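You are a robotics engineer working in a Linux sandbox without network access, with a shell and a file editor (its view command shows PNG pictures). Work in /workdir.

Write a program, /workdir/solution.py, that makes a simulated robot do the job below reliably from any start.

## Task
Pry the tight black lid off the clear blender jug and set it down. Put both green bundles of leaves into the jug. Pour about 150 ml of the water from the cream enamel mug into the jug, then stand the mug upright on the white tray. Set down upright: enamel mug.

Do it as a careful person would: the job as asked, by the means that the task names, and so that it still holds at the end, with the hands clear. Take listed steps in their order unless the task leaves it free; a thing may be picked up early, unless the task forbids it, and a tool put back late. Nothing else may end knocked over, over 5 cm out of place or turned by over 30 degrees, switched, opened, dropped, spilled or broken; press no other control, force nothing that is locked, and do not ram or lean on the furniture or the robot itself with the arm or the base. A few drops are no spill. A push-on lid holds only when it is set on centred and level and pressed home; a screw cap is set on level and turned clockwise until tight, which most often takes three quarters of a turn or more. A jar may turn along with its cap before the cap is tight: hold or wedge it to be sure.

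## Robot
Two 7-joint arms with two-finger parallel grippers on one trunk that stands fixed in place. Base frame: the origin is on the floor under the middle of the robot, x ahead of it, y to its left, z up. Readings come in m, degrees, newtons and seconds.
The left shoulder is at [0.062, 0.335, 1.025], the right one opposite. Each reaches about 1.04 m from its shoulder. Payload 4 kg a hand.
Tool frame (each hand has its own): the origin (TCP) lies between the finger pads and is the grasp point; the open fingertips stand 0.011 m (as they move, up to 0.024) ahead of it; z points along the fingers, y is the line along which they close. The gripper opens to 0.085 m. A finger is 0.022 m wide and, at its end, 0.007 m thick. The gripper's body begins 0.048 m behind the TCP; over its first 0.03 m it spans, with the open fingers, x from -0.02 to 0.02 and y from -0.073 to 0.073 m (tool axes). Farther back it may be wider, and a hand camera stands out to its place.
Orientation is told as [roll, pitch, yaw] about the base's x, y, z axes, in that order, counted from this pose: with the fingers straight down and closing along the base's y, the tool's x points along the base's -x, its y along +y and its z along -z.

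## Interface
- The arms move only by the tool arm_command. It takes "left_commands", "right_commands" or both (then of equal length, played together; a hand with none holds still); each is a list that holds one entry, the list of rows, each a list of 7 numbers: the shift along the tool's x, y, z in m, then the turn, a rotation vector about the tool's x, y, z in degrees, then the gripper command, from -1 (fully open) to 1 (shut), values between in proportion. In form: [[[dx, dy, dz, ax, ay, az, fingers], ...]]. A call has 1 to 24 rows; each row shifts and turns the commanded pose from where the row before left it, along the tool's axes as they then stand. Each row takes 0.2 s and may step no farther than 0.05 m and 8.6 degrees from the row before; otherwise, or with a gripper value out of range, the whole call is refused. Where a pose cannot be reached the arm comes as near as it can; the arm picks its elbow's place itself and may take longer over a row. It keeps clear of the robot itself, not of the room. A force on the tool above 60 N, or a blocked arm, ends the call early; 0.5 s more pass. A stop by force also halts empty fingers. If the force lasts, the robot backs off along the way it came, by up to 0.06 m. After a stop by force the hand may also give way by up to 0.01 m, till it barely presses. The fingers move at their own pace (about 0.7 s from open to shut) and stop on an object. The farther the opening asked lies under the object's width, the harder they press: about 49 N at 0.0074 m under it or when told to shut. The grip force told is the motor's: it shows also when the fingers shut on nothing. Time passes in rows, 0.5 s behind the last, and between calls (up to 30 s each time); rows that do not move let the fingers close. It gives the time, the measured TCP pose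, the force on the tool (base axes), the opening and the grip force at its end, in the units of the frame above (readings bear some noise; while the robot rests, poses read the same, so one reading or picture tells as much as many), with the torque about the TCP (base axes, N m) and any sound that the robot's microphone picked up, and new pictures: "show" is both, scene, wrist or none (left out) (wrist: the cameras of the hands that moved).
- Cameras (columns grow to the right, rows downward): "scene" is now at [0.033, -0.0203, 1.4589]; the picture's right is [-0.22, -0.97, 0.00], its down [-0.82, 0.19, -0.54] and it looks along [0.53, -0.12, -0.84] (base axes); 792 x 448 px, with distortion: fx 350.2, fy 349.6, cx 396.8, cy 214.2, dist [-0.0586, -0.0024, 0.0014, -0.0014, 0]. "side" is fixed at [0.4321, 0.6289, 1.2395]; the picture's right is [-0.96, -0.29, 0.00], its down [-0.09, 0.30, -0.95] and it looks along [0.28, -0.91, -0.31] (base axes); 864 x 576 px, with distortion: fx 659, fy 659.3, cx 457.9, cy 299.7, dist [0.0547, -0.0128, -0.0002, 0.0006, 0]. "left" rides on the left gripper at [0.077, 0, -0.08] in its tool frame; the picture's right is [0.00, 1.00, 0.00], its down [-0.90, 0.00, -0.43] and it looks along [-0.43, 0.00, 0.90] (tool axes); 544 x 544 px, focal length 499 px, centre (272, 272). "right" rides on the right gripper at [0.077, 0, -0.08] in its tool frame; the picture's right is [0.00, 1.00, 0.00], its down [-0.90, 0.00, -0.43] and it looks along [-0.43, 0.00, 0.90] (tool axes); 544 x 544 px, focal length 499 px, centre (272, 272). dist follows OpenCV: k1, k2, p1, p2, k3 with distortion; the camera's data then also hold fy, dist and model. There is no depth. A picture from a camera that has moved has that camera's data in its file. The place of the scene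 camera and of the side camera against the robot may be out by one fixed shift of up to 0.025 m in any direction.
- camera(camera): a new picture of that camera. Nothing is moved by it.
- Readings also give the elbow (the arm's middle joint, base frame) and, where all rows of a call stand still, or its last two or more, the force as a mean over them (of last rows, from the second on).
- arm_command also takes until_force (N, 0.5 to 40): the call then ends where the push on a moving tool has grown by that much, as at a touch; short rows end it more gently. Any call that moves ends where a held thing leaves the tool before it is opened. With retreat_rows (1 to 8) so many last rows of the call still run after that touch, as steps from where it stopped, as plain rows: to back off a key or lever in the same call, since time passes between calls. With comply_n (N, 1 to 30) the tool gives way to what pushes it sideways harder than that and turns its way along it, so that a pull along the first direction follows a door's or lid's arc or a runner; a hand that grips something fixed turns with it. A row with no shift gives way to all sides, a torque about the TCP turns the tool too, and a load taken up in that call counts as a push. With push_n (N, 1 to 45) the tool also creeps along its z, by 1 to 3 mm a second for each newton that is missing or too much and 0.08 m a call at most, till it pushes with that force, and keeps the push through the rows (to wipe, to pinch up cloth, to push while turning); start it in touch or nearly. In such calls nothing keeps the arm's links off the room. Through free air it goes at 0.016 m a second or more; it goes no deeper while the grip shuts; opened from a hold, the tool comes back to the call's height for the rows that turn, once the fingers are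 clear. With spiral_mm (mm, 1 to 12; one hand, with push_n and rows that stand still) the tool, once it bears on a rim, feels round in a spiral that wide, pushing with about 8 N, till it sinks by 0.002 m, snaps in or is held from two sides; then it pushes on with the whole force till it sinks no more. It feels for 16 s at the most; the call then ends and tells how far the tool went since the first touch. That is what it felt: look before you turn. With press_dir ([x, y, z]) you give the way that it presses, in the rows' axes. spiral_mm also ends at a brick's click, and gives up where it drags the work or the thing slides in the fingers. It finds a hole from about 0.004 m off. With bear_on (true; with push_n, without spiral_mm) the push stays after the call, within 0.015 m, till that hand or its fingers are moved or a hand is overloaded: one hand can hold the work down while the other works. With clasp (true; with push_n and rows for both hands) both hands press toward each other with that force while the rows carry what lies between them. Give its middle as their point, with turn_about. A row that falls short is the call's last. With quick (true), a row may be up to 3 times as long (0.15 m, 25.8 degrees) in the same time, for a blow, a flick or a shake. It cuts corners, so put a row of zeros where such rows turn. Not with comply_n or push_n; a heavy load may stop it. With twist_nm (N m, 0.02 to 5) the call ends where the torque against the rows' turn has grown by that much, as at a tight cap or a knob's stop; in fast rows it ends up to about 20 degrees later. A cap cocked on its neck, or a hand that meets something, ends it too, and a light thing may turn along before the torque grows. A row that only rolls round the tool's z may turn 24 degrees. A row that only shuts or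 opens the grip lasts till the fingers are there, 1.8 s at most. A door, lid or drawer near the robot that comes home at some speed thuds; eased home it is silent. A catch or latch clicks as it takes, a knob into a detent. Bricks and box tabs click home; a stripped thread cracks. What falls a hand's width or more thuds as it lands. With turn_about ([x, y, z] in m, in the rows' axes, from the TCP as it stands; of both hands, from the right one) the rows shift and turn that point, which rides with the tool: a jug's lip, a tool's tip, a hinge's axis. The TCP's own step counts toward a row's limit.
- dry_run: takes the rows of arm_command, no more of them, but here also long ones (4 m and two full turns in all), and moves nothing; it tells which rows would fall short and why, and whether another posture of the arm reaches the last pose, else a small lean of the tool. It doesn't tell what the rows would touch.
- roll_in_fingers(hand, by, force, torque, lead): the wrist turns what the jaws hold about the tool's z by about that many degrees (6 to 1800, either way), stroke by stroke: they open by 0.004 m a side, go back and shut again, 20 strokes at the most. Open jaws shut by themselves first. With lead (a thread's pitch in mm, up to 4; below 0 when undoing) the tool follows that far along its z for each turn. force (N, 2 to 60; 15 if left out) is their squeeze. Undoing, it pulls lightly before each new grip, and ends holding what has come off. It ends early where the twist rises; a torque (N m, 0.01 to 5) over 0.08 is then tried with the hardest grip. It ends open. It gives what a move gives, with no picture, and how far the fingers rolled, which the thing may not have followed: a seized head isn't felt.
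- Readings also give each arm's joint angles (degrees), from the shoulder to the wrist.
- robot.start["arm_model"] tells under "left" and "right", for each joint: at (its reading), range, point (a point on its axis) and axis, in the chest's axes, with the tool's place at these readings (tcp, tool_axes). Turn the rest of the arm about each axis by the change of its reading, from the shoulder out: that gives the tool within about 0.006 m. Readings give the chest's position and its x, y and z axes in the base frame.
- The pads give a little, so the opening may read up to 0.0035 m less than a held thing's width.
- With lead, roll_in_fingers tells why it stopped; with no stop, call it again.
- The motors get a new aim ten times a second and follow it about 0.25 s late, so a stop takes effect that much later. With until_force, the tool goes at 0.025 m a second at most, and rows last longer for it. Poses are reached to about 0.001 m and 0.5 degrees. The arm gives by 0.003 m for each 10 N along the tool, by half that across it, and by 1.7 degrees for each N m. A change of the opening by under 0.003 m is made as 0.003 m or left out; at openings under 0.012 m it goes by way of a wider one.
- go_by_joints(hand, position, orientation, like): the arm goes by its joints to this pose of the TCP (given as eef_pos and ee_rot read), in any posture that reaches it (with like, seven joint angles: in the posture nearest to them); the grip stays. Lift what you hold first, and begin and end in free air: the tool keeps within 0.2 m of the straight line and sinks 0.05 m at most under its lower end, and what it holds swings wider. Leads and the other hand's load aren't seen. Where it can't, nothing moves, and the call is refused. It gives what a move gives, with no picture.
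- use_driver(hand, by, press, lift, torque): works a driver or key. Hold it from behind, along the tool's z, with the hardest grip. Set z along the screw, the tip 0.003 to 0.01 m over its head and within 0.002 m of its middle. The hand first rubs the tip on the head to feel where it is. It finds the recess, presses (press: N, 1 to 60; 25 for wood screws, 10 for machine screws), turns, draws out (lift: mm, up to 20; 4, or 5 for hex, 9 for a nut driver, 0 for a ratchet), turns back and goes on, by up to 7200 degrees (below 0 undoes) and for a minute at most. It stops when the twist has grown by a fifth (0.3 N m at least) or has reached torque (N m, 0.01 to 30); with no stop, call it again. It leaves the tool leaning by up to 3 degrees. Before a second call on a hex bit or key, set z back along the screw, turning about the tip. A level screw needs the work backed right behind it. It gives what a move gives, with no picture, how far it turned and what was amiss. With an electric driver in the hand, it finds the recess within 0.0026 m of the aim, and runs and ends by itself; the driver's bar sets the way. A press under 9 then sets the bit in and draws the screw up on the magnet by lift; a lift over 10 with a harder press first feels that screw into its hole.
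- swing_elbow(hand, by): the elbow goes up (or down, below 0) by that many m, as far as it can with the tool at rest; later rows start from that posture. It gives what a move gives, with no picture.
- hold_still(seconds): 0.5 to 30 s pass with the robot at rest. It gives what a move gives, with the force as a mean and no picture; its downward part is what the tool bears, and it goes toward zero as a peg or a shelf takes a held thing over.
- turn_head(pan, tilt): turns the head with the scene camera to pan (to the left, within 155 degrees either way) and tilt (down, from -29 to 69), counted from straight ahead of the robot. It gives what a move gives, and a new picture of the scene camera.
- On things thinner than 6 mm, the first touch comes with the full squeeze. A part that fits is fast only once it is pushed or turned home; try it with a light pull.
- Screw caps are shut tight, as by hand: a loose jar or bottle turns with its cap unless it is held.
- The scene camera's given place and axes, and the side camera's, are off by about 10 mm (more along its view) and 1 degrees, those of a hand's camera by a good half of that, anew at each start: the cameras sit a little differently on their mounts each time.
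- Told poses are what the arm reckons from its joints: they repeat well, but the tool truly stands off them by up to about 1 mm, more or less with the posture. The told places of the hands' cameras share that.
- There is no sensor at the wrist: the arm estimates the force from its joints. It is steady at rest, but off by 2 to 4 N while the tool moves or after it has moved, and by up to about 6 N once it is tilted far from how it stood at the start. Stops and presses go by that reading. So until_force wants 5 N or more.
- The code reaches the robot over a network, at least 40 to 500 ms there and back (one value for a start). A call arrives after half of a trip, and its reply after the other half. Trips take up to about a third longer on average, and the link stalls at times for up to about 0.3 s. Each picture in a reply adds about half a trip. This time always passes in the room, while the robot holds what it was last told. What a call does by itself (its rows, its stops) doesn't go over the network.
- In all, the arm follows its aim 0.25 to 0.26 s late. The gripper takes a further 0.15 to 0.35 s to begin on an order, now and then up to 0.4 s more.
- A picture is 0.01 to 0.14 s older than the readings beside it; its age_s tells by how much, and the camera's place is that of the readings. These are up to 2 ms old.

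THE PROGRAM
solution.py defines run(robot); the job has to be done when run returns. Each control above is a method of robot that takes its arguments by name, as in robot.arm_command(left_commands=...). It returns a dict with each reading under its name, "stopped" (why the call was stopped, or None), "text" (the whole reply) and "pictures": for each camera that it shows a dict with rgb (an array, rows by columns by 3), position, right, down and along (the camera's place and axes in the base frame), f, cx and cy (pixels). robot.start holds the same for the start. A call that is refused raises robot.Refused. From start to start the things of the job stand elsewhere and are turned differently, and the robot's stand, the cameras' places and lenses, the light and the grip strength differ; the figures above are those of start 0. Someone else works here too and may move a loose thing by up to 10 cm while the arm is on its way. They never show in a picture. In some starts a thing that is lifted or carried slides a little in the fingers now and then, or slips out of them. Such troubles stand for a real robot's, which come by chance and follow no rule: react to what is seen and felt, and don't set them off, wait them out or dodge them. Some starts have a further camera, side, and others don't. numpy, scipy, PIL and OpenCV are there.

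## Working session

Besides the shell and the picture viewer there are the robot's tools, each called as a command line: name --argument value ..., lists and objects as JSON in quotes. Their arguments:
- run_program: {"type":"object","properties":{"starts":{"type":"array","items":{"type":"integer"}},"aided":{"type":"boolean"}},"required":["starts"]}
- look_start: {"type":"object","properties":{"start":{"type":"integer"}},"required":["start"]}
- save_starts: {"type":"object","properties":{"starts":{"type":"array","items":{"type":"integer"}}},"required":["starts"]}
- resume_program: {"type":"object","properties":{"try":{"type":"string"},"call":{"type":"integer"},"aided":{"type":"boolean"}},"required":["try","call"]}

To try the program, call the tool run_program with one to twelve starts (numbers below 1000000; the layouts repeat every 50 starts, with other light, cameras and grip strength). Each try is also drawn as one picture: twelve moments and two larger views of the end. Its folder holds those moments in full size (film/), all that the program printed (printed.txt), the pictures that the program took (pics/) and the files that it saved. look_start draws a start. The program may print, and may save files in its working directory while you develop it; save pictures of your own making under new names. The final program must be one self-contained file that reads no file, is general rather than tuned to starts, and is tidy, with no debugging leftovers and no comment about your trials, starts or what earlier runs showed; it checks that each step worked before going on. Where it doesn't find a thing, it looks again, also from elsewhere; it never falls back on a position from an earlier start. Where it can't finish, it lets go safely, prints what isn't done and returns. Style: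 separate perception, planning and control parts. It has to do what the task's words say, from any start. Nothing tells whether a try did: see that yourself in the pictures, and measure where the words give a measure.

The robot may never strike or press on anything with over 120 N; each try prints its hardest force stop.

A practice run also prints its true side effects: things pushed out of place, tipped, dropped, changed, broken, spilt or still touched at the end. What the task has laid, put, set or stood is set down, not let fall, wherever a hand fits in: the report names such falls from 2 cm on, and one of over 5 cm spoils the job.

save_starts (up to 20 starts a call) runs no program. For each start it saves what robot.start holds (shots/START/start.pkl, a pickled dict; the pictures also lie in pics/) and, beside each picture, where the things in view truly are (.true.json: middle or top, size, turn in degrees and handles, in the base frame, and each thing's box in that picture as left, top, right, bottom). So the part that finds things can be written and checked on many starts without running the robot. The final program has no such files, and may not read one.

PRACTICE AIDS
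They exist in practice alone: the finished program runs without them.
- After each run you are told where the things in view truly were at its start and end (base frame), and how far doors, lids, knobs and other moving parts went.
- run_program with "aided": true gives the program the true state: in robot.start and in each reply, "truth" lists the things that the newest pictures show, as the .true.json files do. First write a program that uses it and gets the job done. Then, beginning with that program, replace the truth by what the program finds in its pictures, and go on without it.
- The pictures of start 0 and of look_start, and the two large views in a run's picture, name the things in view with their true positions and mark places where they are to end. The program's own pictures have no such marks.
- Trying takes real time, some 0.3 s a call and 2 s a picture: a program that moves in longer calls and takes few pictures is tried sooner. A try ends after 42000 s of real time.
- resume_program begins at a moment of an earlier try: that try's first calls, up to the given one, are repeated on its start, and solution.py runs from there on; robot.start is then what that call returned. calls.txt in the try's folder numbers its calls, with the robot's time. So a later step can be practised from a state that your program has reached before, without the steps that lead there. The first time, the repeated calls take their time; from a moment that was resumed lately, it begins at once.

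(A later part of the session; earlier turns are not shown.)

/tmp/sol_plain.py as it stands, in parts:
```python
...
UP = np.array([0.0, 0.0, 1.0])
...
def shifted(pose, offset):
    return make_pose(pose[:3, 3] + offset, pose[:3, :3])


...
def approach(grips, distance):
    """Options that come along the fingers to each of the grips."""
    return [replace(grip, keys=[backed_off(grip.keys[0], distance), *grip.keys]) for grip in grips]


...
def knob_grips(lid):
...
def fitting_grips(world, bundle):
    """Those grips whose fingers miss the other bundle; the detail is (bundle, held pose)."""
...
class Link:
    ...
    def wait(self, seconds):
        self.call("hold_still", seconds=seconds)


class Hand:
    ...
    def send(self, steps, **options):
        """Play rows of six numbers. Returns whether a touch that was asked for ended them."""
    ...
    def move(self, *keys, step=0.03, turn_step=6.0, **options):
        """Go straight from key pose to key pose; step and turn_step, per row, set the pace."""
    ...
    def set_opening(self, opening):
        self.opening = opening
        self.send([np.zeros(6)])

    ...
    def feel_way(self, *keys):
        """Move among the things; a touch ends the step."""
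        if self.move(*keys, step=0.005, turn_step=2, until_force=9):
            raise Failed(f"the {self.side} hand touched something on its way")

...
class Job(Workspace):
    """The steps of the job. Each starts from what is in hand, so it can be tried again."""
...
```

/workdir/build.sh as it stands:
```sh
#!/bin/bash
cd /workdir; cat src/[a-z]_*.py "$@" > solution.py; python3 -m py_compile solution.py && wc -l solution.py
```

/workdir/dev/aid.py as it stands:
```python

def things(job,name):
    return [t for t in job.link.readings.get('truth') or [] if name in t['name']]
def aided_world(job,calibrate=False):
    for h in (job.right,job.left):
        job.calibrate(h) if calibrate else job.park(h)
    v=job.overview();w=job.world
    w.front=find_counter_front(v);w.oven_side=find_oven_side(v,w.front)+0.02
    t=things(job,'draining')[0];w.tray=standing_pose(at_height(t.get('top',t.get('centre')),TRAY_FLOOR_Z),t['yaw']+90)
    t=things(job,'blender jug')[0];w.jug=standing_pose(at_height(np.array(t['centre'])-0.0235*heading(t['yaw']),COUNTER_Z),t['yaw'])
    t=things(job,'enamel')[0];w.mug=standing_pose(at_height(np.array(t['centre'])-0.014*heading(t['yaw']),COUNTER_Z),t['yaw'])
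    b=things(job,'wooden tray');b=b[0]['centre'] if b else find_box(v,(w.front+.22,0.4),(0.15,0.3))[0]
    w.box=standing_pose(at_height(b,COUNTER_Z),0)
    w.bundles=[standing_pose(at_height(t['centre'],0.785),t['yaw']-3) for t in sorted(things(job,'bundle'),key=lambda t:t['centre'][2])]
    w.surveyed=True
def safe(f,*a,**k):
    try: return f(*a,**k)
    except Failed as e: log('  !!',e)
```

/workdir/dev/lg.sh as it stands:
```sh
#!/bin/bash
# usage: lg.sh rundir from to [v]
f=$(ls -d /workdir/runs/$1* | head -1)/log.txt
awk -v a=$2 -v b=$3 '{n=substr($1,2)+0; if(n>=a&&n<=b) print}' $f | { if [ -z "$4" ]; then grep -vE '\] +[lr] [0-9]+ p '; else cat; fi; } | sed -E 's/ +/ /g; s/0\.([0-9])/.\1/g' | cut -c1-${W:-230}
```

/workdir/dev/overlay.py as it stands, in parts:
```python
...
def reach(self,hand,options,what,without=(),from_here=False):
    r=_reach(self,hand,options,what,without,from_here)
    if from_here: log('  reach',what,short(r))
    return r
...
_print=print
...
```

run_program --starts '[16,9]' --aided true

```text
start 16: the program ran to its end; ended at 70 s after 37 calls; force stops 0; side effects: pandan bundle broken; picture: runs/019_start16/film.png
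truly, at the start (base frame, m): blender jug middle [0.71, -0.507, 0.853], turned 8.0 degrees; pandan bundle middle [0.675, -0.021, 0.787], turned 168.0 degrees; pandan bundle middle [0.66, -0.079, 0.783], turned 176.0 degrees; enamel cup middle [0.634, 0.125, 0.805], turned 0.0 degrees; draining tray top [0.646, -0.155, 0.764], turned 168.0 degrees; pandan tea box middle [0.655, -0.615, 1.197], turned 0.0 degrees; blender lid middle [0.687, -0.51, 0.964], turned 8.0 degrees
truly, at the end (base frame, m): blender jug middle [0.71, -0.507, 0.853], turned 8.0 degrees; pandan bundle middle [0.675, -0.021, 0.787], turned 168.0 degrees; pandan bundle middle [0.661, -0.079, 0.783], turned 174.0 degrees; enamel cup middle [0.634, 0.125, 0.805], turned 0.0 degrees; draining tray top [0.646, -0.155, 0.764], turned 168.0 degrees; draining tray middle [0.646, -0.155, 0.768], turned 168.0 degrees; sideboard top drawer middle [0.694, -0.075, 0.587], slid to 0.0 (shut 0.0, open 0.28); oven door middle [0.608, -0.796, 0.981], turned to 0.0 degrees (shut 0.0, open 88.0); wooden tray middle [0.76, 0.28, 0.795], turned 0.0 degrees
truly, parts that move: oven door turns from 0 (shut) to 88 (open) degrees: 0 at the start, 0 to 0 on the way, 0 at the end; waffle maker lid turns from 0 (shut) to 95 (open) degrees: -0 at the start, -0 to -0 on the way, -0 at the end; oven heat dial turns from 0 (shut) to 270 (open) degrees: 0 at the start, 0 to 0 on the way, 0 at the end; oven timer turns from 0 (shut) to 270 (open) degrees: 0 at the start, 0 to 0 on the way, 0 at the end; sideboard top drawer slides from 0 (shut) to 280 (open) mm: 0 at the start, 0 to 0 on the way, 0 at the end; sideboard middle drawer slides from 0 (shut) to 280 (open) mm: 0 at the start, 0 to 0 on the way, 0 at the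 end; blender rotor turns from 0 (shut) to 360 (open) degrees: 0 at the start, 0 to 0 on the way, 0 at the end

start 9: the program ran to its end; ended at 70 s after 37 calls; force stops 0; side effects: none; picture: runs/019_start9/film.png
truly, at the start (base frame, m): blender jug middle [0.635, -0.24, 0.853], turned 61.0 degrees; pandan bundle middle [0.673, 0.232, 0.787], turned -172.0 degrees; pandan bundle middle [0.678, 0.172, 0.783], turned -164.0 degrees; enamel cup middle [0.582, 0.41, 0.805], turned 94.0 degrees; draining tray top [0.691, 0.096, 0.764], turned -172.0 degrees; blender lid middle [0.623, -0.261, 0.963], turned 61.0 degrees; pandan tea box middle [0.655, -0.515, 1.197], turned 0.0 degrees; blender rotor middle [0.623, -0.261, 0.783], turned to 0.0 degrees (shut 0.0, open 360.0)
truly, at the end (base frame, m): blender jug middle [0.635, -0.24, 0.853], turned 61.0 degrees; pandan bundle middle [0.673, 0.232, 0.787], turned -172.0 degrees; pandan bundle middle [0.678, 0.173, 0.783], turned -165.0 degrees; enamel cup middle [0.582, 0.41, 0.805], turned 94.0 degrees; draining tray top [0.691, 0.096, 0.764], turned -172.0 degrees; draining tray middle [0.691, 0.096, 0.768], turned -172.0 degrees; sideboard top drawer middle [0.694, 0.025, 0.587], slid to 0.0 (shut 0.0, open 0.28); oven timer middle [0.585, -0.978, 0.9], turned to 0.0 degrees (shut 0.0, open 270.0); blender rotor middle [0.623, -0.261, 0.783], turned to 0.0 degrees (shut 0.0, open 360.0); blender lid middle [0.623, -0.261, 0.963], turned 61.0 degrees; oven door middle [0.608, -0.696, 0.981], turned to 0.0 degrees (shut 0.0, open 88.0)
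truly, parts that move: blender rotor turns from 0 (shut) to 360 (open) degrees: 0 at the start, 0 to 0 on the way, 0 at the end; oven door turns from 0 (shut) to 88 (open) degrees: 0 at the start, 0 to 0 on the way, 0 at the end; waffle maker lid turns from 0 (shut) to 95 (open) degrees: -0 at the start, -0 to -0 on the way, -0 at the end; oven timer turns from 0 (shut) to 270 (open) degrees: 0 at the start, 0 to 0 on the way, 0 at the end; sideboard top drawer slides from 0 (shut) to 280 (open) mm: 0 at the start, 0 to 0 on the way, 0 at the end
```

```bash
cd /workdir && for s in 16 9; do W=100 dev/lg.sh 019_start$s 0 99 v | grep -v "TRUTH\|travel\|find_"; done
```

```text
[13 t=37] rows1 1.20 cmd .0385 gap .0397 f 4.0
[14 t=38] wait 2.30 cmd .0385 gap .0397 f 4.4
[15 t=39] wait 3.40 cmd .0385 gap .0397 f 4.4
[16 t=40] wait 4.50 cmd .0385 gap .0397 f 3.7
[19 t=44] rows2 1.40 cmd .0385 gap .0397 f 4.1
[22 t=48] rows3 1.60 cmd .0385 gap .0397 f 4.8
[25 t=52] rows4 1.70 cmd .0385 gap .0391 f 6.3
[28 t=56] !! it slipped out of the fingers
[28 t=56] rows5 1.90 cmd .0385 gap .0461 f 1.5
[31 t=61] rows6 2.20 cmd .0385 gap .0389 f .0
[34 t=66] rows8 2.50 cmd .0385 gap .0389 f .1
[35 t=67] end 4.10 cmd .0385 gap .0389 f .1
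[37 t=70] cpu total 1.100446322
[13 t=37] rows1 1.20 cmd .0385 gap .0401 f 5.3
[14 t=38] wait 2.30 cmd .0385 gap .0401 f 4.8
[15 t=39] wait 3.50 cmd .0385 gap .0401 f 4.6
[16 t=40] wait 4.60 cmd .0385 gap .0401 f 4.7
[19 t=44] rows2 1.40 cmd .0385 gap .0401 f 4.4
[22 t=48] rows3 1.60 cmd .0385 gap .0401 f 4.6
[25 t=52] rows4 1.80 cmd .0385 gap .0401 f 4.7
[28 t=56] rows5 2.00 cmd .0385 gap .0401 f 4.5
[31 t=61] rows6 2.30 cmd .0385 gap .0401 f 4.8
[34 t=66] rows8 2.70 cmd .0385 gap .0401 f 5.0
[35 t=68] end 4.30 cmd .0385 gap .0401 f 4.9
[37 t=70] cpu total .8569913979999999
```

```bash
cd /workdir && cat > dev/x1.py <<'E'

def _run(robot):
    job=Job(robot);h=job.left;L=job.link;ST['verbose']=0
    h.set_opening(0);S=[f'max{h.squeeze}'];t0=L.readings['time_s'];L.wait(0.5);S.append('trip%.2f'%(L.readings['time_s']-t0-0.5))
    aided_world(job);w=job.world
    def rd(tag=''): S.append(f'{tag}{h.opening*1e3:.1f}/{h.gap*1e3:.1f}/{h.squeeze:.0f}')
    def sf(f,*a,**k):
        try: f(*a,**k)
        except Failed as e: S.append('!!'+str(e)[:8])
    for b in w.bundles:
        S.append('\n   ');h.set_opening(0.056)
        plan=job.reach(h,fitting_grips(w,b),'bundle',('bundles',));sf(h.feel_way,plan.keys[1]);h.set_opening(0.0496)
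        while h.squeeze<2.5 and h.opening>0.034:
            sf(h.set_opening,h.opening-0.0032)
            if h.squeeze>0.3 or h.opening<0.041: rd()
        L.wait(0.7);rd('w');sf(h.move,shifted(plan.keys[1],0.03*UP),step=0.01);rd('up');L.wait(2);rd('w');sf(h.move,plan.keys[1],step=0.01);rd('dn')
        sf(h.set_opening,0.056);h.move(plan.keys[0])
    _print(*S)
E
./build.sh dev/overlay.py dev/aid.py dev/x1.py
```

```text
2071 solution.py
```

run_program --starts '[16,66,116,166,216,59,109,50]' --aided true

```text
start 16: the program ran to its end; ended at 71 s after 35 calls; force stops 0; side effects: pandan bundle broken; picture: runs/020_start16/film.png
truly, at the start (base frame, m): blender jug middle [0.71, -0.507, 0.853], turned 8.0 degrees; pandan bundle middle [0.675, -0.021, 0.787], turned 168.0 degrees; pandan bundle middle [0.66, -0.079, 0.783], turned 176.0 degrees; enamel cup middle [0.634, 0.125, 0.805], turned 0.0 degrees; draining tray top [0.646, -0.155, 0.764], turned 168.0 degrees; pandan tea box middle [0.655, -0.615, 1.197], turned 0.0 degrees; blender lid middle [0.687, -0.51, 0.964], turned 8.0 degrees
truly, at the end (base frame, m): blender jug middle [0.71, -0.507, 0.853], turned 8.0 degrees; pandan bundle middle [0.677, -0.021, 0.787], turned 168.0 degrees; pandan bundle middle [0.661, -0.078, 0.783], turned 175.0 degrees; enamel cup middle [0.634, 0.125, 0.805], turned 0.0 degrees; draining tray top [0.646, -0.155, 0.764], turned 168.0 degrees; draining tray middle [0.646, -0.155, 0.768], turned 168.0 degrees; sideboard top drawer middle [0.694, -0.075, 0.587], slid to 0.0 (shut 0.0, open 0.28); wooden tray middle [0.76, 0.28, 0.795], turned 0.0 degrees; oven door middle [0.608, -0.796, 0.981], turned to 0.0 degrees (shut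 0.0, open 88.0)
truly, parts that move: oven door turns from 0 (shut) to 88 (open) degrees: 0 at the start, 0 to 0 on the way, 0 at the end; waffle maker lid turns from 0 (shut) to 95 (open) degrees: -0 at the start, -0 to -0 on the way, -0 at the end; oven heat dial turns from 0 (shut) to 270 (open) degrees: 0 at the start, 0 to 0 on the way, 0 at the end; oven timer turns from 0 (shut) to 270 (open) degrees: 0 at the start, 0 to 0 on the way, 0 at the end; sideboard top drawer slides from 0 (shut) to 280 (open) mm: 0 at the start, 0 to 0 on the way, 0 at the end; sideboard middle drawer slides from 0 (shut) to 280 (open) mm: 0 at the start, 0 to 0 on the way, 0 at the end; blender rotor turns from 0 (shut) to 360 (open) degrees: 0 at the start, 0 to 0 on the way, 0 at the end
max37.2 trip0.60 
    40.0/40.9/1 36.8/39.1/8 w36.8/39.1/9 up36.8/38.9/8 w36.8/38.9/8 dn36.8/38.9/8 
    46.4/46.4/1 43.2/40.3/31 w43.2/43.2/0 !!it slipp up43.2/43.2/0 w43.2/43.2/0 dn43.2/43.2/0

start 66: the program ran to its end; ended at 82 s after 35 calls; force stops 0; side effects: none; picture: runs/020_start66/film.png
truly, at the start (base frame, m): blender jug middle [0.71, -0.507, 0.853], turned 8.0 degrees; pandan bundle middle [0.675, -0.021, 0.787], turned 168.0 degrees; pandan bundle middle [0.66, -0.079, 0.783], turned 176.0 degrees; enamel cup middle [0.634, 0.125, 0.805], turned 0.0 degrees; draining tray top [0.646, -0.155, 0.764], turned 168.0 degrees; pandan tea box middle [0.655, -0.615, 1.197], turned 0.0 degrees; blender lid middle [0.687, -0.51, 0.964], turned 8.0 degrees
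truly, at the end (base frame, m): blender jug middle [0.71, -0.507, 0.853], turned 8.0 degrees; pandan bundle middle [0.675, -0.021, 0.787], turned 168.0 degrees; pandan bundle middle [0.66, -0.079, 0.783], turned 175.0 degrees; enamel cup middle [0.634, 0.125, 0.805], turned 0.0 degrees; draining tray top [0.646, -0.155, 0.764], turned 168.0 degrees; draining tray middle [0.646, -0.155, 0.768], turned 168.0 degrees; sideboard top drawer middle [0.694, -0.075, 0.587], slid to 0.0 (shut 0.0, open 0.28); wooden tray middle [0.76, 0.28, 0.795], turned 0.0 degrees; oven heat dial middle [0.585, -1.078, 1.03], turned to 0.0 degrees (shut 0.0, open 270.0); oven door middle [0.608, -0.796, 0.981], turned to 0.0 degrees (shut 0.0, open 88.0); oven timer middle [0.585, -1.078, 0.9], turned to 0.0 degrees (shut 0.0, open 270.0)
truly, parts that move: oven door turns from 0 (shut) to 88 (open) degrees: 0 at the start, 0 to 0 on the way, 0 at the end; waffle maker lid turns from 0 (shut) to 95 (open) degrees: -0 at the start, -0 to -0 on the way, -0 at the end; blender rotor turns from 0 (shut) to 360 (open) degrees: 0 at the start, 0 to 0 on the way, 0 at the end; oven heat dial turns from 0 (shut) to 270 (open) degrees: 0 at the start, 0 to 0 on the way, 0 at the end; oven timer turns from 0 (shut) to 270 (open) degrees: 0 at the start, 0 to 0 on the way, 0 at the end; sideboard top drawer slides from 0 (shut) to 280 (open) mm: 0 at the start, 0 to 0 on the way, 0 at the end; sideboard middle drawer slides from 0 (shut) to 280 (open) mm: 0 at the start, 0 to 0 on the way, 0 at the end
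max32.3 trip0.80 
    40.0/40.8/2 36.8/39.1/11 w36.8/39.1/11 up36.8/39.1/11 w36.8/39.1/11 dn36.8/39.1/11 
    46.4/46.4/1 43.2/45.1/6 w43.2/45.1/6 up43.2/45.1/6 w43.2/45.1/7 dn43.2/45.1/6

start 116: the program ran to its end; ended at 81 s after 35 calls; force stops 0; side effects: none; picture: runs/020_start116/film.png
truly, at the start (base frame, m): blender jug middle [0.71, -0.507, 0.853], turned 8.0 degrees; pandan bundle middle [0.675, -0.021, 0.787], turned 168.0 degrees; pandan bundle middle [0.66, -0.079, 0.783], turned 176.0 degrees; enamel cup middle [0.634, 0.125, 0.805], turned 0.0 degrees; draining tray top [0.646, -0.155, 0.764], turned 168.0 degrees; pandan tea box middle [0.655, -0.615, 1.197], turned 0.0 degrees
truly, at the end (base frame, m): blender jug middle [0.71, -0.507, 0.853], turned 8.0 degrees; pandan bundle middle [0.676, -0.021, 0.787], turned 167.0 degrees; pandan bundle middle [0.661, -0.078, 0.783], turned 174.0 degrees; enamel cup middle [0.634, 0.125, 0.805], turned 0.0 degrees; draining tray top [0.646, -0.155, 0.764], turned 168.0 degrees; draining tray middle [0.646, -0.155, 0.768], turned 168.0 degrees; sideboard top drawer middle [0.694, -0.075, 0.587], slid to 0.0 (shut 0.0, open 0.28); wooden tray middle [0.76, 0.28, 0.795], turned 0.0 degrees; oven door middle [0.608, -0.796, 0.981], turned to 0.0 degrees (shut 0.0, open 88.0)
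truly, parts that move: oven door turns from 0 (shut) to 88 (open) degrees: 0 at the start, 0 to 0 on the way, 0 at the end; oven heat dial turns from 0 (shut) to 270 (open) degrees: 0 at the start, 0 to 0 on the way, 0 at the end; oven timer turns from 0 (shut) to 270 (open) degrees: 0 at the start, 0 to 0 on the way, 0 at the end; sideboard top drawer slides from 0 (shut) to 280 (open) mm: 0 at the start, 0 to 0 on the way, 0 at the end; sideboard middle drawer slides from 0 (shut) to 280 (open) mm: 0 at the start, 0 to 0 on the way, 0 at the end; blender rotor turns from 0 (shut) to 360 (open) degrees: 0 at the start, 0 to 0 on the way, 0 at the end
max33.7 trip0.80 
    40.0/40.9/1 36.8/39.1/9 w36.8/39.1/10 up36.8/39.1/9 w36.8/39.1/9 dn36.8/39.1/9 
    46.4/46.7/1 43.2/45.2/7 w43.2/45.2/7 up43.2/45.2/7 w43.2/45.2/7 dn43.2/44.7/7

start 166: the program ran to its end; ended at 76 s after 35 calls; force stops 0; side effects: none; picture: runs/020_start166/film.png
truly, at the start (base frame, m): blender jug middle [0.71, -0.507, 0.853], turned 8.0 degrees; pandan bundle middle [0.675, -0.021, 0.787], turned 168.0 degrees; pandan bundle middle [0.66, -0.079, 0.783], turned 176.0 degrees; enamel cup middle [0.634, 0.125, 0.805], turned 0.0 degrees; draining tray top [0.646, -0.155, 0.764], turned 168.0 degrees; pandan tea box middle [0.655, -0.615, 1.197], turned 0.0 degrees
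truly, at the end (base frame, m): blender jug middle [0.71, -0.507, 0.853], turned 8.0 degrees; pandan bundle middle [0.675, -0.021, 0.787], turned 168.0 degrees; pandan bundle middle [0.661, -0.078, 0.783], turned 175.0 degrees; enamel cup middle [0.634, 0.125, 0.805], turned 0.0 degrees; draining tray top [0.646, -0.155, 0.764], turned 168.0 degrees; draining tray middle [0.646, -0.155, 0.768], turned 168.0 degrees; sideboard top drawer middle [0.694, -0.075, 0.587], slid to 0.0 (shut 0.0, open 0.28); wooden tray middle [0.76, 0.28, 0.795], turned 0.0 degrees; oven door middle [0.608, -0.796, 0.981], turned to 0.0 degrees (shut 0.0, open 88.0); oven timer middle [0.585, -1.078, 0.9], turned to 0.0 degrees (shut 0.0, open 270.0)
truly, parts that move: oven door turns from 0 (shut) to 88 (open) degrees: 0 at the start, 0 to 0 on the way, 0 at the end; waffle maker lid turns from 0 (shut) to 95 (open) degrees: -0 at the start, -0 to -0 on the way, -0 at the end; blender rotor turns from 0 (shut) to 360 (open) degrees: 0 at the start, 0 to 0 on the way, 0 at the end; oven heat dial turns from 0 (shut) to 270 (open) degrees: 0 at the start, 0 to 0 on the way, 0 at the end; oven timer turns from 0 (shut) to 270 (open) degrees: 0 at the start, 0 to 0 on the way, 0 at the end; sideboard top drawer slides from 0 (shut) to 280 (open) mm: 0 at the start, 0 to 0 on the way, 0 at the end; sideboard middle drawer slides from 0 (shut) to 280 (open) mm: 0 at the start, 0 to 0 on the way, 0 at the end
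max31.6 trip0.70 
    40.0/40.8/1 36.8/39.2/11 w36.8/39.2/11 up36.8/39.2/10 w36.8/39.2/11 dn36.8/39.2/11 
    46.4/46.7/1 43.2/45.1/6 w43.2/45.1/6 up43.2/45.1/6 w43.2/45.1/6 dn43.2/45.1/6

start 216: the program ran to its end; ended at 70 s after 35 calls; force stops 0; side effects: none; picture: runs/020_start216/film.png
truly, at the start (base frame, m): blender jug middle [0.71, -0.507, 0.853], turned 8.0 degrees; pandan bundle middle [0.675, -0.021, 0.787], turned 168.0 degrees; pandan bundle middle [0.66, -0.079, 0.783], turned 176.0 degrees; enamel cup middle [0.634, 0.125, 0.805], turned 0.0 degrees; draining tray top [0.646, -0.155, 0.764], turned 168.0 degrees; pandan tea box middle [0.655, -0.615, 1.197], turned 0.0 degrees
truly, at the end (base frame, m): blender jug middle [0.71, -0.507, 0.853], turned 8.0 degrees; pandan bundle middle [0.676, -0.021, 0.787], turned 168.0 degrees; pandan bundle middle [0.659, -0.078, 0.783], turned 175.0 degrees; enamel cup middle [0.634, 0.125, 0.805], turned 0.0 degrees; draining tray top [0.646, -0.155, 0.764], turned 168.0 degrees; draining tray middle [0.646, -0.155, 0.768], turned 168.0 degrees; sideboard top drawer middle [0.694, -0.075, 0.587], slid to 0.0 (shut 0.0, open 0.28); wooden tray middle [0.76, 0.28, 0.795], turned 0.0 degrees; oven heat dial middle [0.585, -1.078, 1.03], turned to 0.0 degrees (shut 0.0, open 270.0); oven door middle [0.608, -0.796, 0.981], turned to 0.0 degrees (shut 0.0, open 88.0); oven timer middle [0.585, -1.078, 0.9], turned to 0.0 degrees (shut 0.0, open 270.0)
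truly, parts that move: oven door turns from 0 (shut) to 88 (open) degrees: 0 at the start, 0 to 0 on the way, 0 at the end; oven heat dial turns from 0 (shut) to 270 (open) degrees: 0 at the start, 0 to 0 on the way, 0 at the end; oven timer turns from 0 (shut) to 270 (open) degrees: 0 at the start, 0 to 0 on the way, 0 at the end; sideboard top drawer slides from 0 (shut) to 280 (open) mm: 0 at the start, 0 to 0 on the way, 0 at the end; sideboard middle drawer slides from 0 (shut) to 280 (open) mm: 0 at the start, 0 to 0 on the way, 0 at the end; blender rotor turns from 0 (shut) to 360 (open) degrees: 0 at the start, 0 to 0 on the way, 0 at the end
max36.0 trip0.60 
    40.0/40.7/1 36.8/39.2/11 w36.8/39.2/11 up36.8/39.2/10 w36.8/39.2/10 dn36.8/39.2/10 
    46.4/46.4/1 43.2/44.6/7 w43.2/44.6/7 up43.2/44.6/7 w43.2/44.6/8 dn43.2/44.6/7

start 59: the program ran to its end; ended at 72 s after 35 calls; force stops 0; side effects: none; picture: runs/020_start59/film.png
truly, at the start (base frame, m): blender jug middle [0.635, -0.24, 0.853], turned 61.0 degrees; pandan bundle middle [0.673, 0.232, 0.787], turned -172.0 degrees; pandan bundle middle [0.678, 0.172, 0.783], turned -164.0 degrees; enamel cup middle [0.582, 0.41, 0.805], turned 94.0 degrees; draining tray top [0.691, 0.096, 0.764], turned -172.0 degrees; blender lid middle [0.623, -0.261, 0.963], turned 61.0 degrees; pandan tea box middle [0.655, -0.515, 1.197], turned 0.0 degrees; blender rotor middle [0.623, -0.261, 0.783], turned to 0.0 degrees (shut 0.0, open 360.0)
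truly, at the end (base frame, m): blender jug middle [0.635, -0.24, 0.853], turned 61.0 degrees; pandan bundle middle [0.673, 0.231, 0.787], turned -172.0 degrees; pandan bundle middle [0.678, 0.173, 0.783], turned -165.0 degrees; enamel cup middle [0.582, 0.41, 0.805], turned 94.0 degrees; draining tray top [0.691, 0.096, 0.764], turned -172.0 degrees; draining tray middle [0.691, 0.096, 0.768], turned -172.0 degrees; sideboard top drawer middle [0.694, 0.025, 0.587], slid to 0.0 (shut 0.0, open 0.28); oven timer middle [0.585, -0.978, 0.9], turned to 0.0 degrees (shut 0.0, open 270.0); wooden tray middle [0.76, 0.569, 0.795], turned 0.0 degrees; oven door middle [0.608, -0.696, 0.981], turned to 0.0 degrees (shut 0.0, open 88.0)
truly, parts that move: blender rotor turns from 0 (shut) to 360 (open) degrees: 0 at the start, 0 to 0 on the way, 0 at the end; oven door turns from 0 (shut) to 88 (open) degrees: 0 at the start, 0 to 0 on the way, 0 at the end; oven timer turns from 0 (shut) to 270 (open) degrees: 0 at the start, 0 to 0 on the way, 0 at the end; sideboard top drawer slides from 0 (shut) to 280 (open) mm: 0 at the start, 0 to 0 on the way, 0 at the end
max31.6 trip0.60 
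    40.0/40.5/2 36.8/39.5/8 w36.8/39.5/9 up36.8/39.5/9 w36.8/39.5/9 dn36.8/39.5/9 
    46.4/46.7/1 43.2/45.6/6 w43.2/45.6/6 up43.2/45.6/6 w43.2/45.6/6 dn43.2/45.6/7

start 109: the program ran to its end; ended at 76 s after 35 calls; force stops 0; side effects: pandan bundle broken; picture: runs/020_start109/film.png
truly, at the start (base frame, m): blender jug middle [0.635, -0.24, 0.853], turned 61.0 degrees; pandan bundle middle [0.673, 0.232, 0.787], turned -172.0 degrees; pandan bundle middle [0.678, 0.172, 0.783], turned -164.0 degrees; enamel cup middle [0.582, 0.41, 0.805], turned 93.0 degrees; draining tray top [0.691, 0.096, 0.764], turned -172.0 degrees; blender lid middle [0.623, -0.261, 0.963], turned 61.0 degrees
truly, at the end (base frame, m): blender jug middle [0.635, -0.24, 0.853], turned 61.0 degrees; pandan bundle middle [0.673, 0.232, 0.787], turned -172.0 degrees; pandan bundle middle [0.678, 0.173, 0.783], turned -165.0 degrees; enamel cup middle [0.582, 0.41, 0.805], turned 93.0 degrees; draining tray top [0.691, 0.096, 0.764], turned -172.0 degrees; draining tray middle [0.691, 0.096, 0.768], turned -172.0 degrees; sideboard top drawer middle [0.694, 0.025, 0.587], slid to 0.0 (shut 0.0, open 0.28); wooden tray middle [0.76, 0.569, 0.795], turned 0.0 degrees; oven door middle [0.608, -0.696, 0.981], turned to 0.0 degrees (shut 0.0, open 88.0)
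truly, parts that move: oven door turns from 0 (shut) to 88 (open) degrees: 0 at the start, 0 to 0 on the way, 0 at the end; sideboard top drawer slides from 0 (shut) to 280 (open) mm: 0 at the start, 0 to 0 on the way, 0 at the end; blender rotor turns from 0 (shut) to 360 (open) degrees: 0 at the start, 0 to 0 on the way, 0 at the end
max33.8 trip0.70 
    40.0/40.8/0 36.8/39.1/8 w36.8/38.8/11 up36.8/38.8/11 w36.8/38.8/11 dn36.8/38.8/11 
    43.2/40.8/25 w43.2/45.2/0 !!it slipp up43.2/45.2/0 w43.2/45.2/0 dn43.2/45.2/0

start 50: the program ran to its end; ended at 86 s after 36 calls; force stops 0; side effects: none; picture: runs/020_start50/film.png
truly, at the start (base frame, m): blender jug middle [0.616, -0.455, 0.853], turned -33.0 degrees; pandan bundle middle [0.804, 0.024, 0.787], turned -176.0 degrees; pandan bundle middle [0.806, -0.036, 0.783], turned -168.0 degrees; enamel cup middle [0.596, 0.069, 0.805], turned 178.0 degrees; draining tray top [0.814, -0.113, 0.764], turned -176.0 degrees; blender lid middle [0.596, -0.442, 0.963], turned -33.0 degrees; pandan tea box middle [0.655, -0.615, 1.197], turned 0.0 degrees
truly, at the end (base frame, m): blender jug middle [0.616, -0.455, 0.853], turned -33.0 degrees; pandan bundle middle [0.804, 0.024, 0.787], turned -176.0 degrees; pandan bundle middle [0.806, -0.034, 0.783], turned -169.0 degrees; enamel cup middle [0.595, 0.071, 0.805], turned 179.0 degrees; draining tray top [0.814, -0.113, 0.764], turned -176.0 degrees; draining tray middle [0.814, -0.113, 0.768], turned -176.0 degrees; wooden tray middle [0.76, 0.301, 0.795], turned 0.0 degrees; sideboard top drawer middle [0.694, -0.075, 0.587], slid to 0.0 (shut 0.0, open 0.28); oven heat dial middle [0.585, -1.078, 1.03], turned to 0.0 degrees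 (shut 0.0, open 270.0); oven door middle [0.608, -0.796, 0.981], turned to 0.0 degrees (shut 0.0, open 88.0); oven timer middle [0.585, -1.078, 0.9], turned to 0.0 degrees (shut 0.0, open 270.0); waffle maker plug middle [0.968, -0.35, 0.901], turned -90.0 degrees
truly, parts that move: oven door turns from 0 (shut) to 88 (open) degrees: 0 at the start, 0 to 0 on the way, 0 at the end; waffle maker lid turns from 0 (shut) to 95 (open) degrees: -0 at the start, -0 to -0 on the way, -0 at the end; blender rotor turns from 0 (shut) to 360 (open) degrees: -0 at the start, -0 to -0 on the way, -0 at the end; oven heat dial turns from 0 (shut) to 270 (open) degrees: 0 at the start, 0 to 0 on the way, 0 at the end; oven timer turns from 0 (shut) to 270 (open) degrees: 0 at the start, 0 to 0 on the way, 0 at the end; sideboard top drawer slides from 0 (shut) to 280 (open) mm: 0 at the start, 0 to 0 on the way, 0 at the end; waffle maker socket switch turns from -7 (shut) to 7 (open) degrees: -7 at the start, -7 to -7 on the way, -7 at the end; sideboard middle drawer slides from 0 (shut) to 280 (open) mm: 0 at the start, 0 to 0 on the way, 0 at the end
max28.1 trip0.90 
    40.0/37.8/23 w40.0/40.2/1 !!it slipp up40.0/40.2/0 w40.0/40.2/0 dn40.0/40.2/1 
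    43.2/45.2/5 w43.2/45.2/5 up43.2/45.2/5 w43.2/45.2/5 dn43.2/45.2/4
```

```bash
cd /workdir && cat > dev/x1.py <<'E'

def _run(robot):
    job=Job(robot);h=job.left;L=job.link;ST['verbose']=0
    tiny=np.array([0,0,0.0002,0,0,0])
    for k in (0,1,2,3,0,1,2,0,1):
        h.set_opening(0.075);S=[f'k{k}'];D=[]
        for i in range(14):
            h.opening-=0.0032;t0=L.readings['time_s']
            h.send([tiny*(-1)**(i+j) for j in range(k)] or [tiny*0]);S.append('%.1f'%((h.gap-h.opening)*1e3)+('(%.0fN)'%h.squeeze if h.squeeze>0.5 else ''));D.append('%.1f'%(L.readings['time_s']-t0))
        _print(*S)
        if k==0: _print('   dt',*D)
    _print(L.readings['text'])
E
./build.sh dev/overlay.py dev/aid.py dev/x1.py
```

```text
2065 solution.py
```

run_program --starts '[16]' --aided true

```text
start 16: the program ran to its end; ended at 177 s after 135 calls; force stops 0; side effects: none; picture: runs/021_start16/film.png
truly, at the start (base frame, m): blender jug middle [0.71, -0.507, 0.853], turned 8.0 degrees; pandan bundle middle [0.675, -0.021, 0.787], turned 168.0 degrees; pandan bundle middle [0.66, -0.079, 0.783], turned 176.0 degrees; enamel cup middle [0.634, 0.125, 0.805], turned 0.0 degrees; draining tray top [0.646, -0.155, 0.764], turned 168.0 degrees; pandan tea box middle [0.655, -0.615, 1.197], turned 0.0 degrees; blender lid middle [0.687, -0.51, 0.964], turned 8.0 degrees
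truly, at the end (base frame, m): blender jug middle [0.71, -0.507, 0.853], turned 8.0 degrees; pandan bundle middle [0.675, -0.021, 0.787], turned 168.0 degrees; pandan bundle middle [0.66, -0.079, 0.783], turned 176.0 degrees; enamel cup middle [0.634, 0.125, 0.805], turned 0.0 degrees; draining tray top [0.646, -0.155, 0.764], turned 168.0 degrees; pandan tea box middle [0.655, -0.615, 1.197], turned 0.0 degrees; blender lid middle [0.687, -0.51, 0.964], turned 8.0 degrees
k0 0.7 0.7 -0.1 0.1 0.2 0.5 -0.1 -0.1 0.2 0.5 -0.1 -0.1 0.2 0.2
   dt 1.3 1.2 1.3 1.3 1.3 1.3 1.2 1.3 1.3 1.3 1.3 1.3 1.3 1.3
k1 0.1 0.1 0.7 -0.1 0.2 0.2 0.5 0.5 -0.1 0.2 0.2 0.5 -0.3 -0.3
k2 0.7 0.7 -0.1 0.1 0.2 0.5 -0.1 -0.1 0.2 0.2 0.5 -0.1 0.2 0.2
k3 0.1 0.1 0.7 0.7 -0.1 0.2 0.2 0.5 -0.1 -0.1 0.2 0.2 -0.6 -0.3
k0 0.1 0.1 0.7 0.7 -0.1 0.2 0.2 0.5 -0.1 -0.1 0.2 0.5 -0.3 -0.3
   dt 1.2 1.3 1.3 1.4 1.3 1.3 1.2 1.3 1.3 1.2 1.3 1.3 1.3 1.3
k1 0.7 0.7 -0.1 0.1 0.2 0.5 0.5 -0.1 0.2 0.2 0.5 -0.1 -0.3 0.2
k2 0.1 0.7 -0.1 -0.1 0.2 0.5 0.5 -0.1 0.2 0.2 0.5 -0.1 -0.3 0.2
k0 0.1 0.1 0.7 0.7 -0.1 0.2 0.2 0.5 -0.1 -0.1 0.2 0.2 0.5 -0.3
   dt 1.3 1.3 1.3 1.3 1.3 1.2 1.3 1.3 1.3 1.3 1.2 1.3 1.3 1.3
k1 0.7 -0.2 0.1 0.1 0.7 -0.1 -0.1 0.2 0.2 0.5 -0.1 -0.1 0.2 0.2
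time_s: 176.9
left_eef_pos: [0.4598, 0.0032, 1.1561]
left_ee_rot: [-0.1, 0.0, 0.0]
left_ft_force: [0.1, 0.3, 0.6]
left_ft_torque: [-0.03, 0.02, 0.02]
left_finger_gap: 0.0304
left_grip_force: 0.0
left_joint angles: [37.2, 30.3, -4.4, 45.6, 2.2, 104.1, 139.6]
left_elbow: [0.2321, 0.206, 1.3879]
right_eef_pos: [0.3461, -0.4184, 1.1786]
right_ee_rot: [0.0, -0.1, 0.0]
right_ft_force: [0.1, -0.2, 0.3]
right_ft_torque: [0.02, 0.0, 0.0]
right_finger_gap: 0.0853
right_grip_force: 0.1
right_joint angles: [-112.8, -8.3, -80.4, 82.4, -8.4, 98.9, -148.9]
right_elbow: [0.076, -0.2641, 1.4399]
left joints allow a turn about the tool's z of: [40.0, -340.0]
chest position: [0.0, 0.0, 1.0248]
chest axes: [[1.0, 0.0, 0.0], [0.0, 1.0, 0.0], [0.0, 0.0, 1.0]]
head pan, tilt: [-27.4, 51.1]
```

```bash
cd /workdir && cat > dev/x1.py <<'E'

def _run(robot):
    job=Job(robot);h=job.right;L=job.link;ST['verbose']=0;aided_world(job);w=job.world
    tiny=np.array([0,0,0.0002,0,0,0]);S=[]
    def rd(tag=''): S.append(f'{tag}{h.gap*1e3:.1f}/{h.squeeze:.0f}')
    def sf(f,*a,**k):
        try: f(*a,**k)
        except Failed as e: S.append('!!')
    h.set_opening(0.062)
    plan=job.reach(h,approach(knob_grips(w.seated_lid),0.07),'knob',('jug lid','jug inside'));h.feel_way(plan.keys[1]);h.set_opening(0.03)
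    for target in (39.5,39,38.5,38,37.5,37,36,35,33):
        S=[f'{target}:']
        for rep in range(4):
            sf(h.set_opening,0.046 if rep<2 else target/1e3+0.0035);h.opening=target/1e3
            sf(h.send,[tiny*(-1)**rep*(rep%2)]);rd(' | ');L.wait(0.5);rd()
        _print(*S)
    sf(h.set_opening,0.06);h.move(plan.keys[0])
E
./build.sh dev/overlay.py dev/aid.py dev/x1.py
```

```text
2070 solution.py
```

run_program --starts '[9]' --aided true

```text
start 9: the program ran to its end; ended at 172 s after 122 calls; force stops 0; side effects: none; picture: runs/022_start9/film.png
truly, at the start (base frame, m): blender jug middle [0.635, -0.24, 0.853], turned 61.0 degrees; pandan bundle middle [0.673, 0.232, 0.787], turned -172.0 degrees; pandan bundle middle [0.678, 0.172, 0.783], turned -164.0 degrees; enamel cup middle [0.582, 0.41, 0.805], turned 94.0 degrees; draining tray top [0.691, 0.096, 0.764], turned -172.0 degrees; blender lid middle [0.623, -0.261, 0.963], turned 61.0 degrees; pandan tea box middle [0.655, -0.515, 1.197], turned 0.0 degrees; blender rotor middle [0.623, -0.261, 0.783], turned to 0.0 degrees (shut 0.0, open 360.0)
truly, at the end (base frame, m): blender jug middle [0.634, -0.241, 0.853], turned 61.0 degrees; pandan bundle middle [0.673, 0.232, 0.787], turned -172.0 degrees; pandan bundle middle [0.678, 0.172, 0.783], turned -164.0 degrees; enamel cup middle [0.582, 0.41, 0.805], turned 94.0 degrees; draining tray top [0.691, 0.096, 0.764], turned -172.0 degrees; blender lid middle [0.623, -0.262, 0.963], turned 61.0 degrees; blender rotor middle [0.623, -0.262, 0.783], turned to 0.0 degrees (shut 0.0, open 360.0); pandan tea box middle [0.655, -0.515, 1.197], turned 0.0 degrees; waffle maker cord middle [0.898,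 -0.419, 0.942]; waffle maker socket switch middle [0.97, -0.281, 0.926], turned to -7.0 degrees (shut -7.0, open 7.0); waffle maker plug middle [0.968, -0.25, 0.901], turned -90.0 degrees; oven plug middle [0.968, -0.37, 0.901], turned -90.0 degrees; oven socket switch middle [0.97, -0.401, 0.926], turned to 7.0 degrees (shut -7.0, open 7.0); oven door middle [0.608, -0.696, 0.981], turned to 0.0 degrees (shut 0.0, open 88.0); waffle maker middle [0.775, -0.63, 1.204], turned -90.0 degrees
truly, parts that move: blender rotor turns from 0 (shut) to 360 (open) degrees: 0 at the start, 0 to 0 on the way, 0 at the end; oven door turns from 0 (shut) to 88 (open) degrees: 0 at the start, 0 to 0 on the way, 0 at the end; waffle maker lid turns from 0 (shut) to 95 (open) degrees: -0 at the start, -0 to -0 on the way, -0 at the end; waffle maker socket switch turns from -7 (shut) to 7 (open) degrees: -7 at the start, -7 to -7 on the way, -7 at the end; oven socket switch turns from -7 (shut) to 7 (open) degrees: 7 at the start, 7 to 7 on the way, 7 at the end
39.5:  | 39.1/0 39.1/0  | 39.1/0 39.1/0  | 39.1/0 39.1/0  | 39.1/0 39.1/0
39:  | 39.1/0 39.1/0  | 39.1/0 39.1/0  | 39.1/0 39.1/0  | 39.4/1 39.4/0
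38.5:  | 38.4/1 38.4/0  | 38.8/1 38.8/2  | 38.8/1 38.8/1  | 38.8/0 38.8/0
38:  | 38.1/0 38.1/1  | 38.1/0 38.1/1  | 38.1/0 38.1/0  | 38.4/0 38.4/1
37.5:  | 38.1/2 38.1/2  | 38.1/1 38.1/0  | 38.1/0 38.1/1  | 38.1/0 38.1/2
37:  | 38.1/2 38.1/3  | 38.1/4 38.1/4  | 38.1/1 38.1/1  | 38.1/3 38.1/4
36:  | 38.1/18 38.1/18  | 38.1/19 38.1/18  | 38.1/18 38.1/18  | 38.1/18 38.1/18
35:  | 38.1/17 38.1/17  | 38.1/17 38.1/17  | 38.1/18 38.1/18  | 38.1/18 38.1/18
33:  | 38.1/27 38.1/27  | 38.1/28 38.1/28  | 38.1/28 38.1/28  | 38.1/24 38.1/25
```

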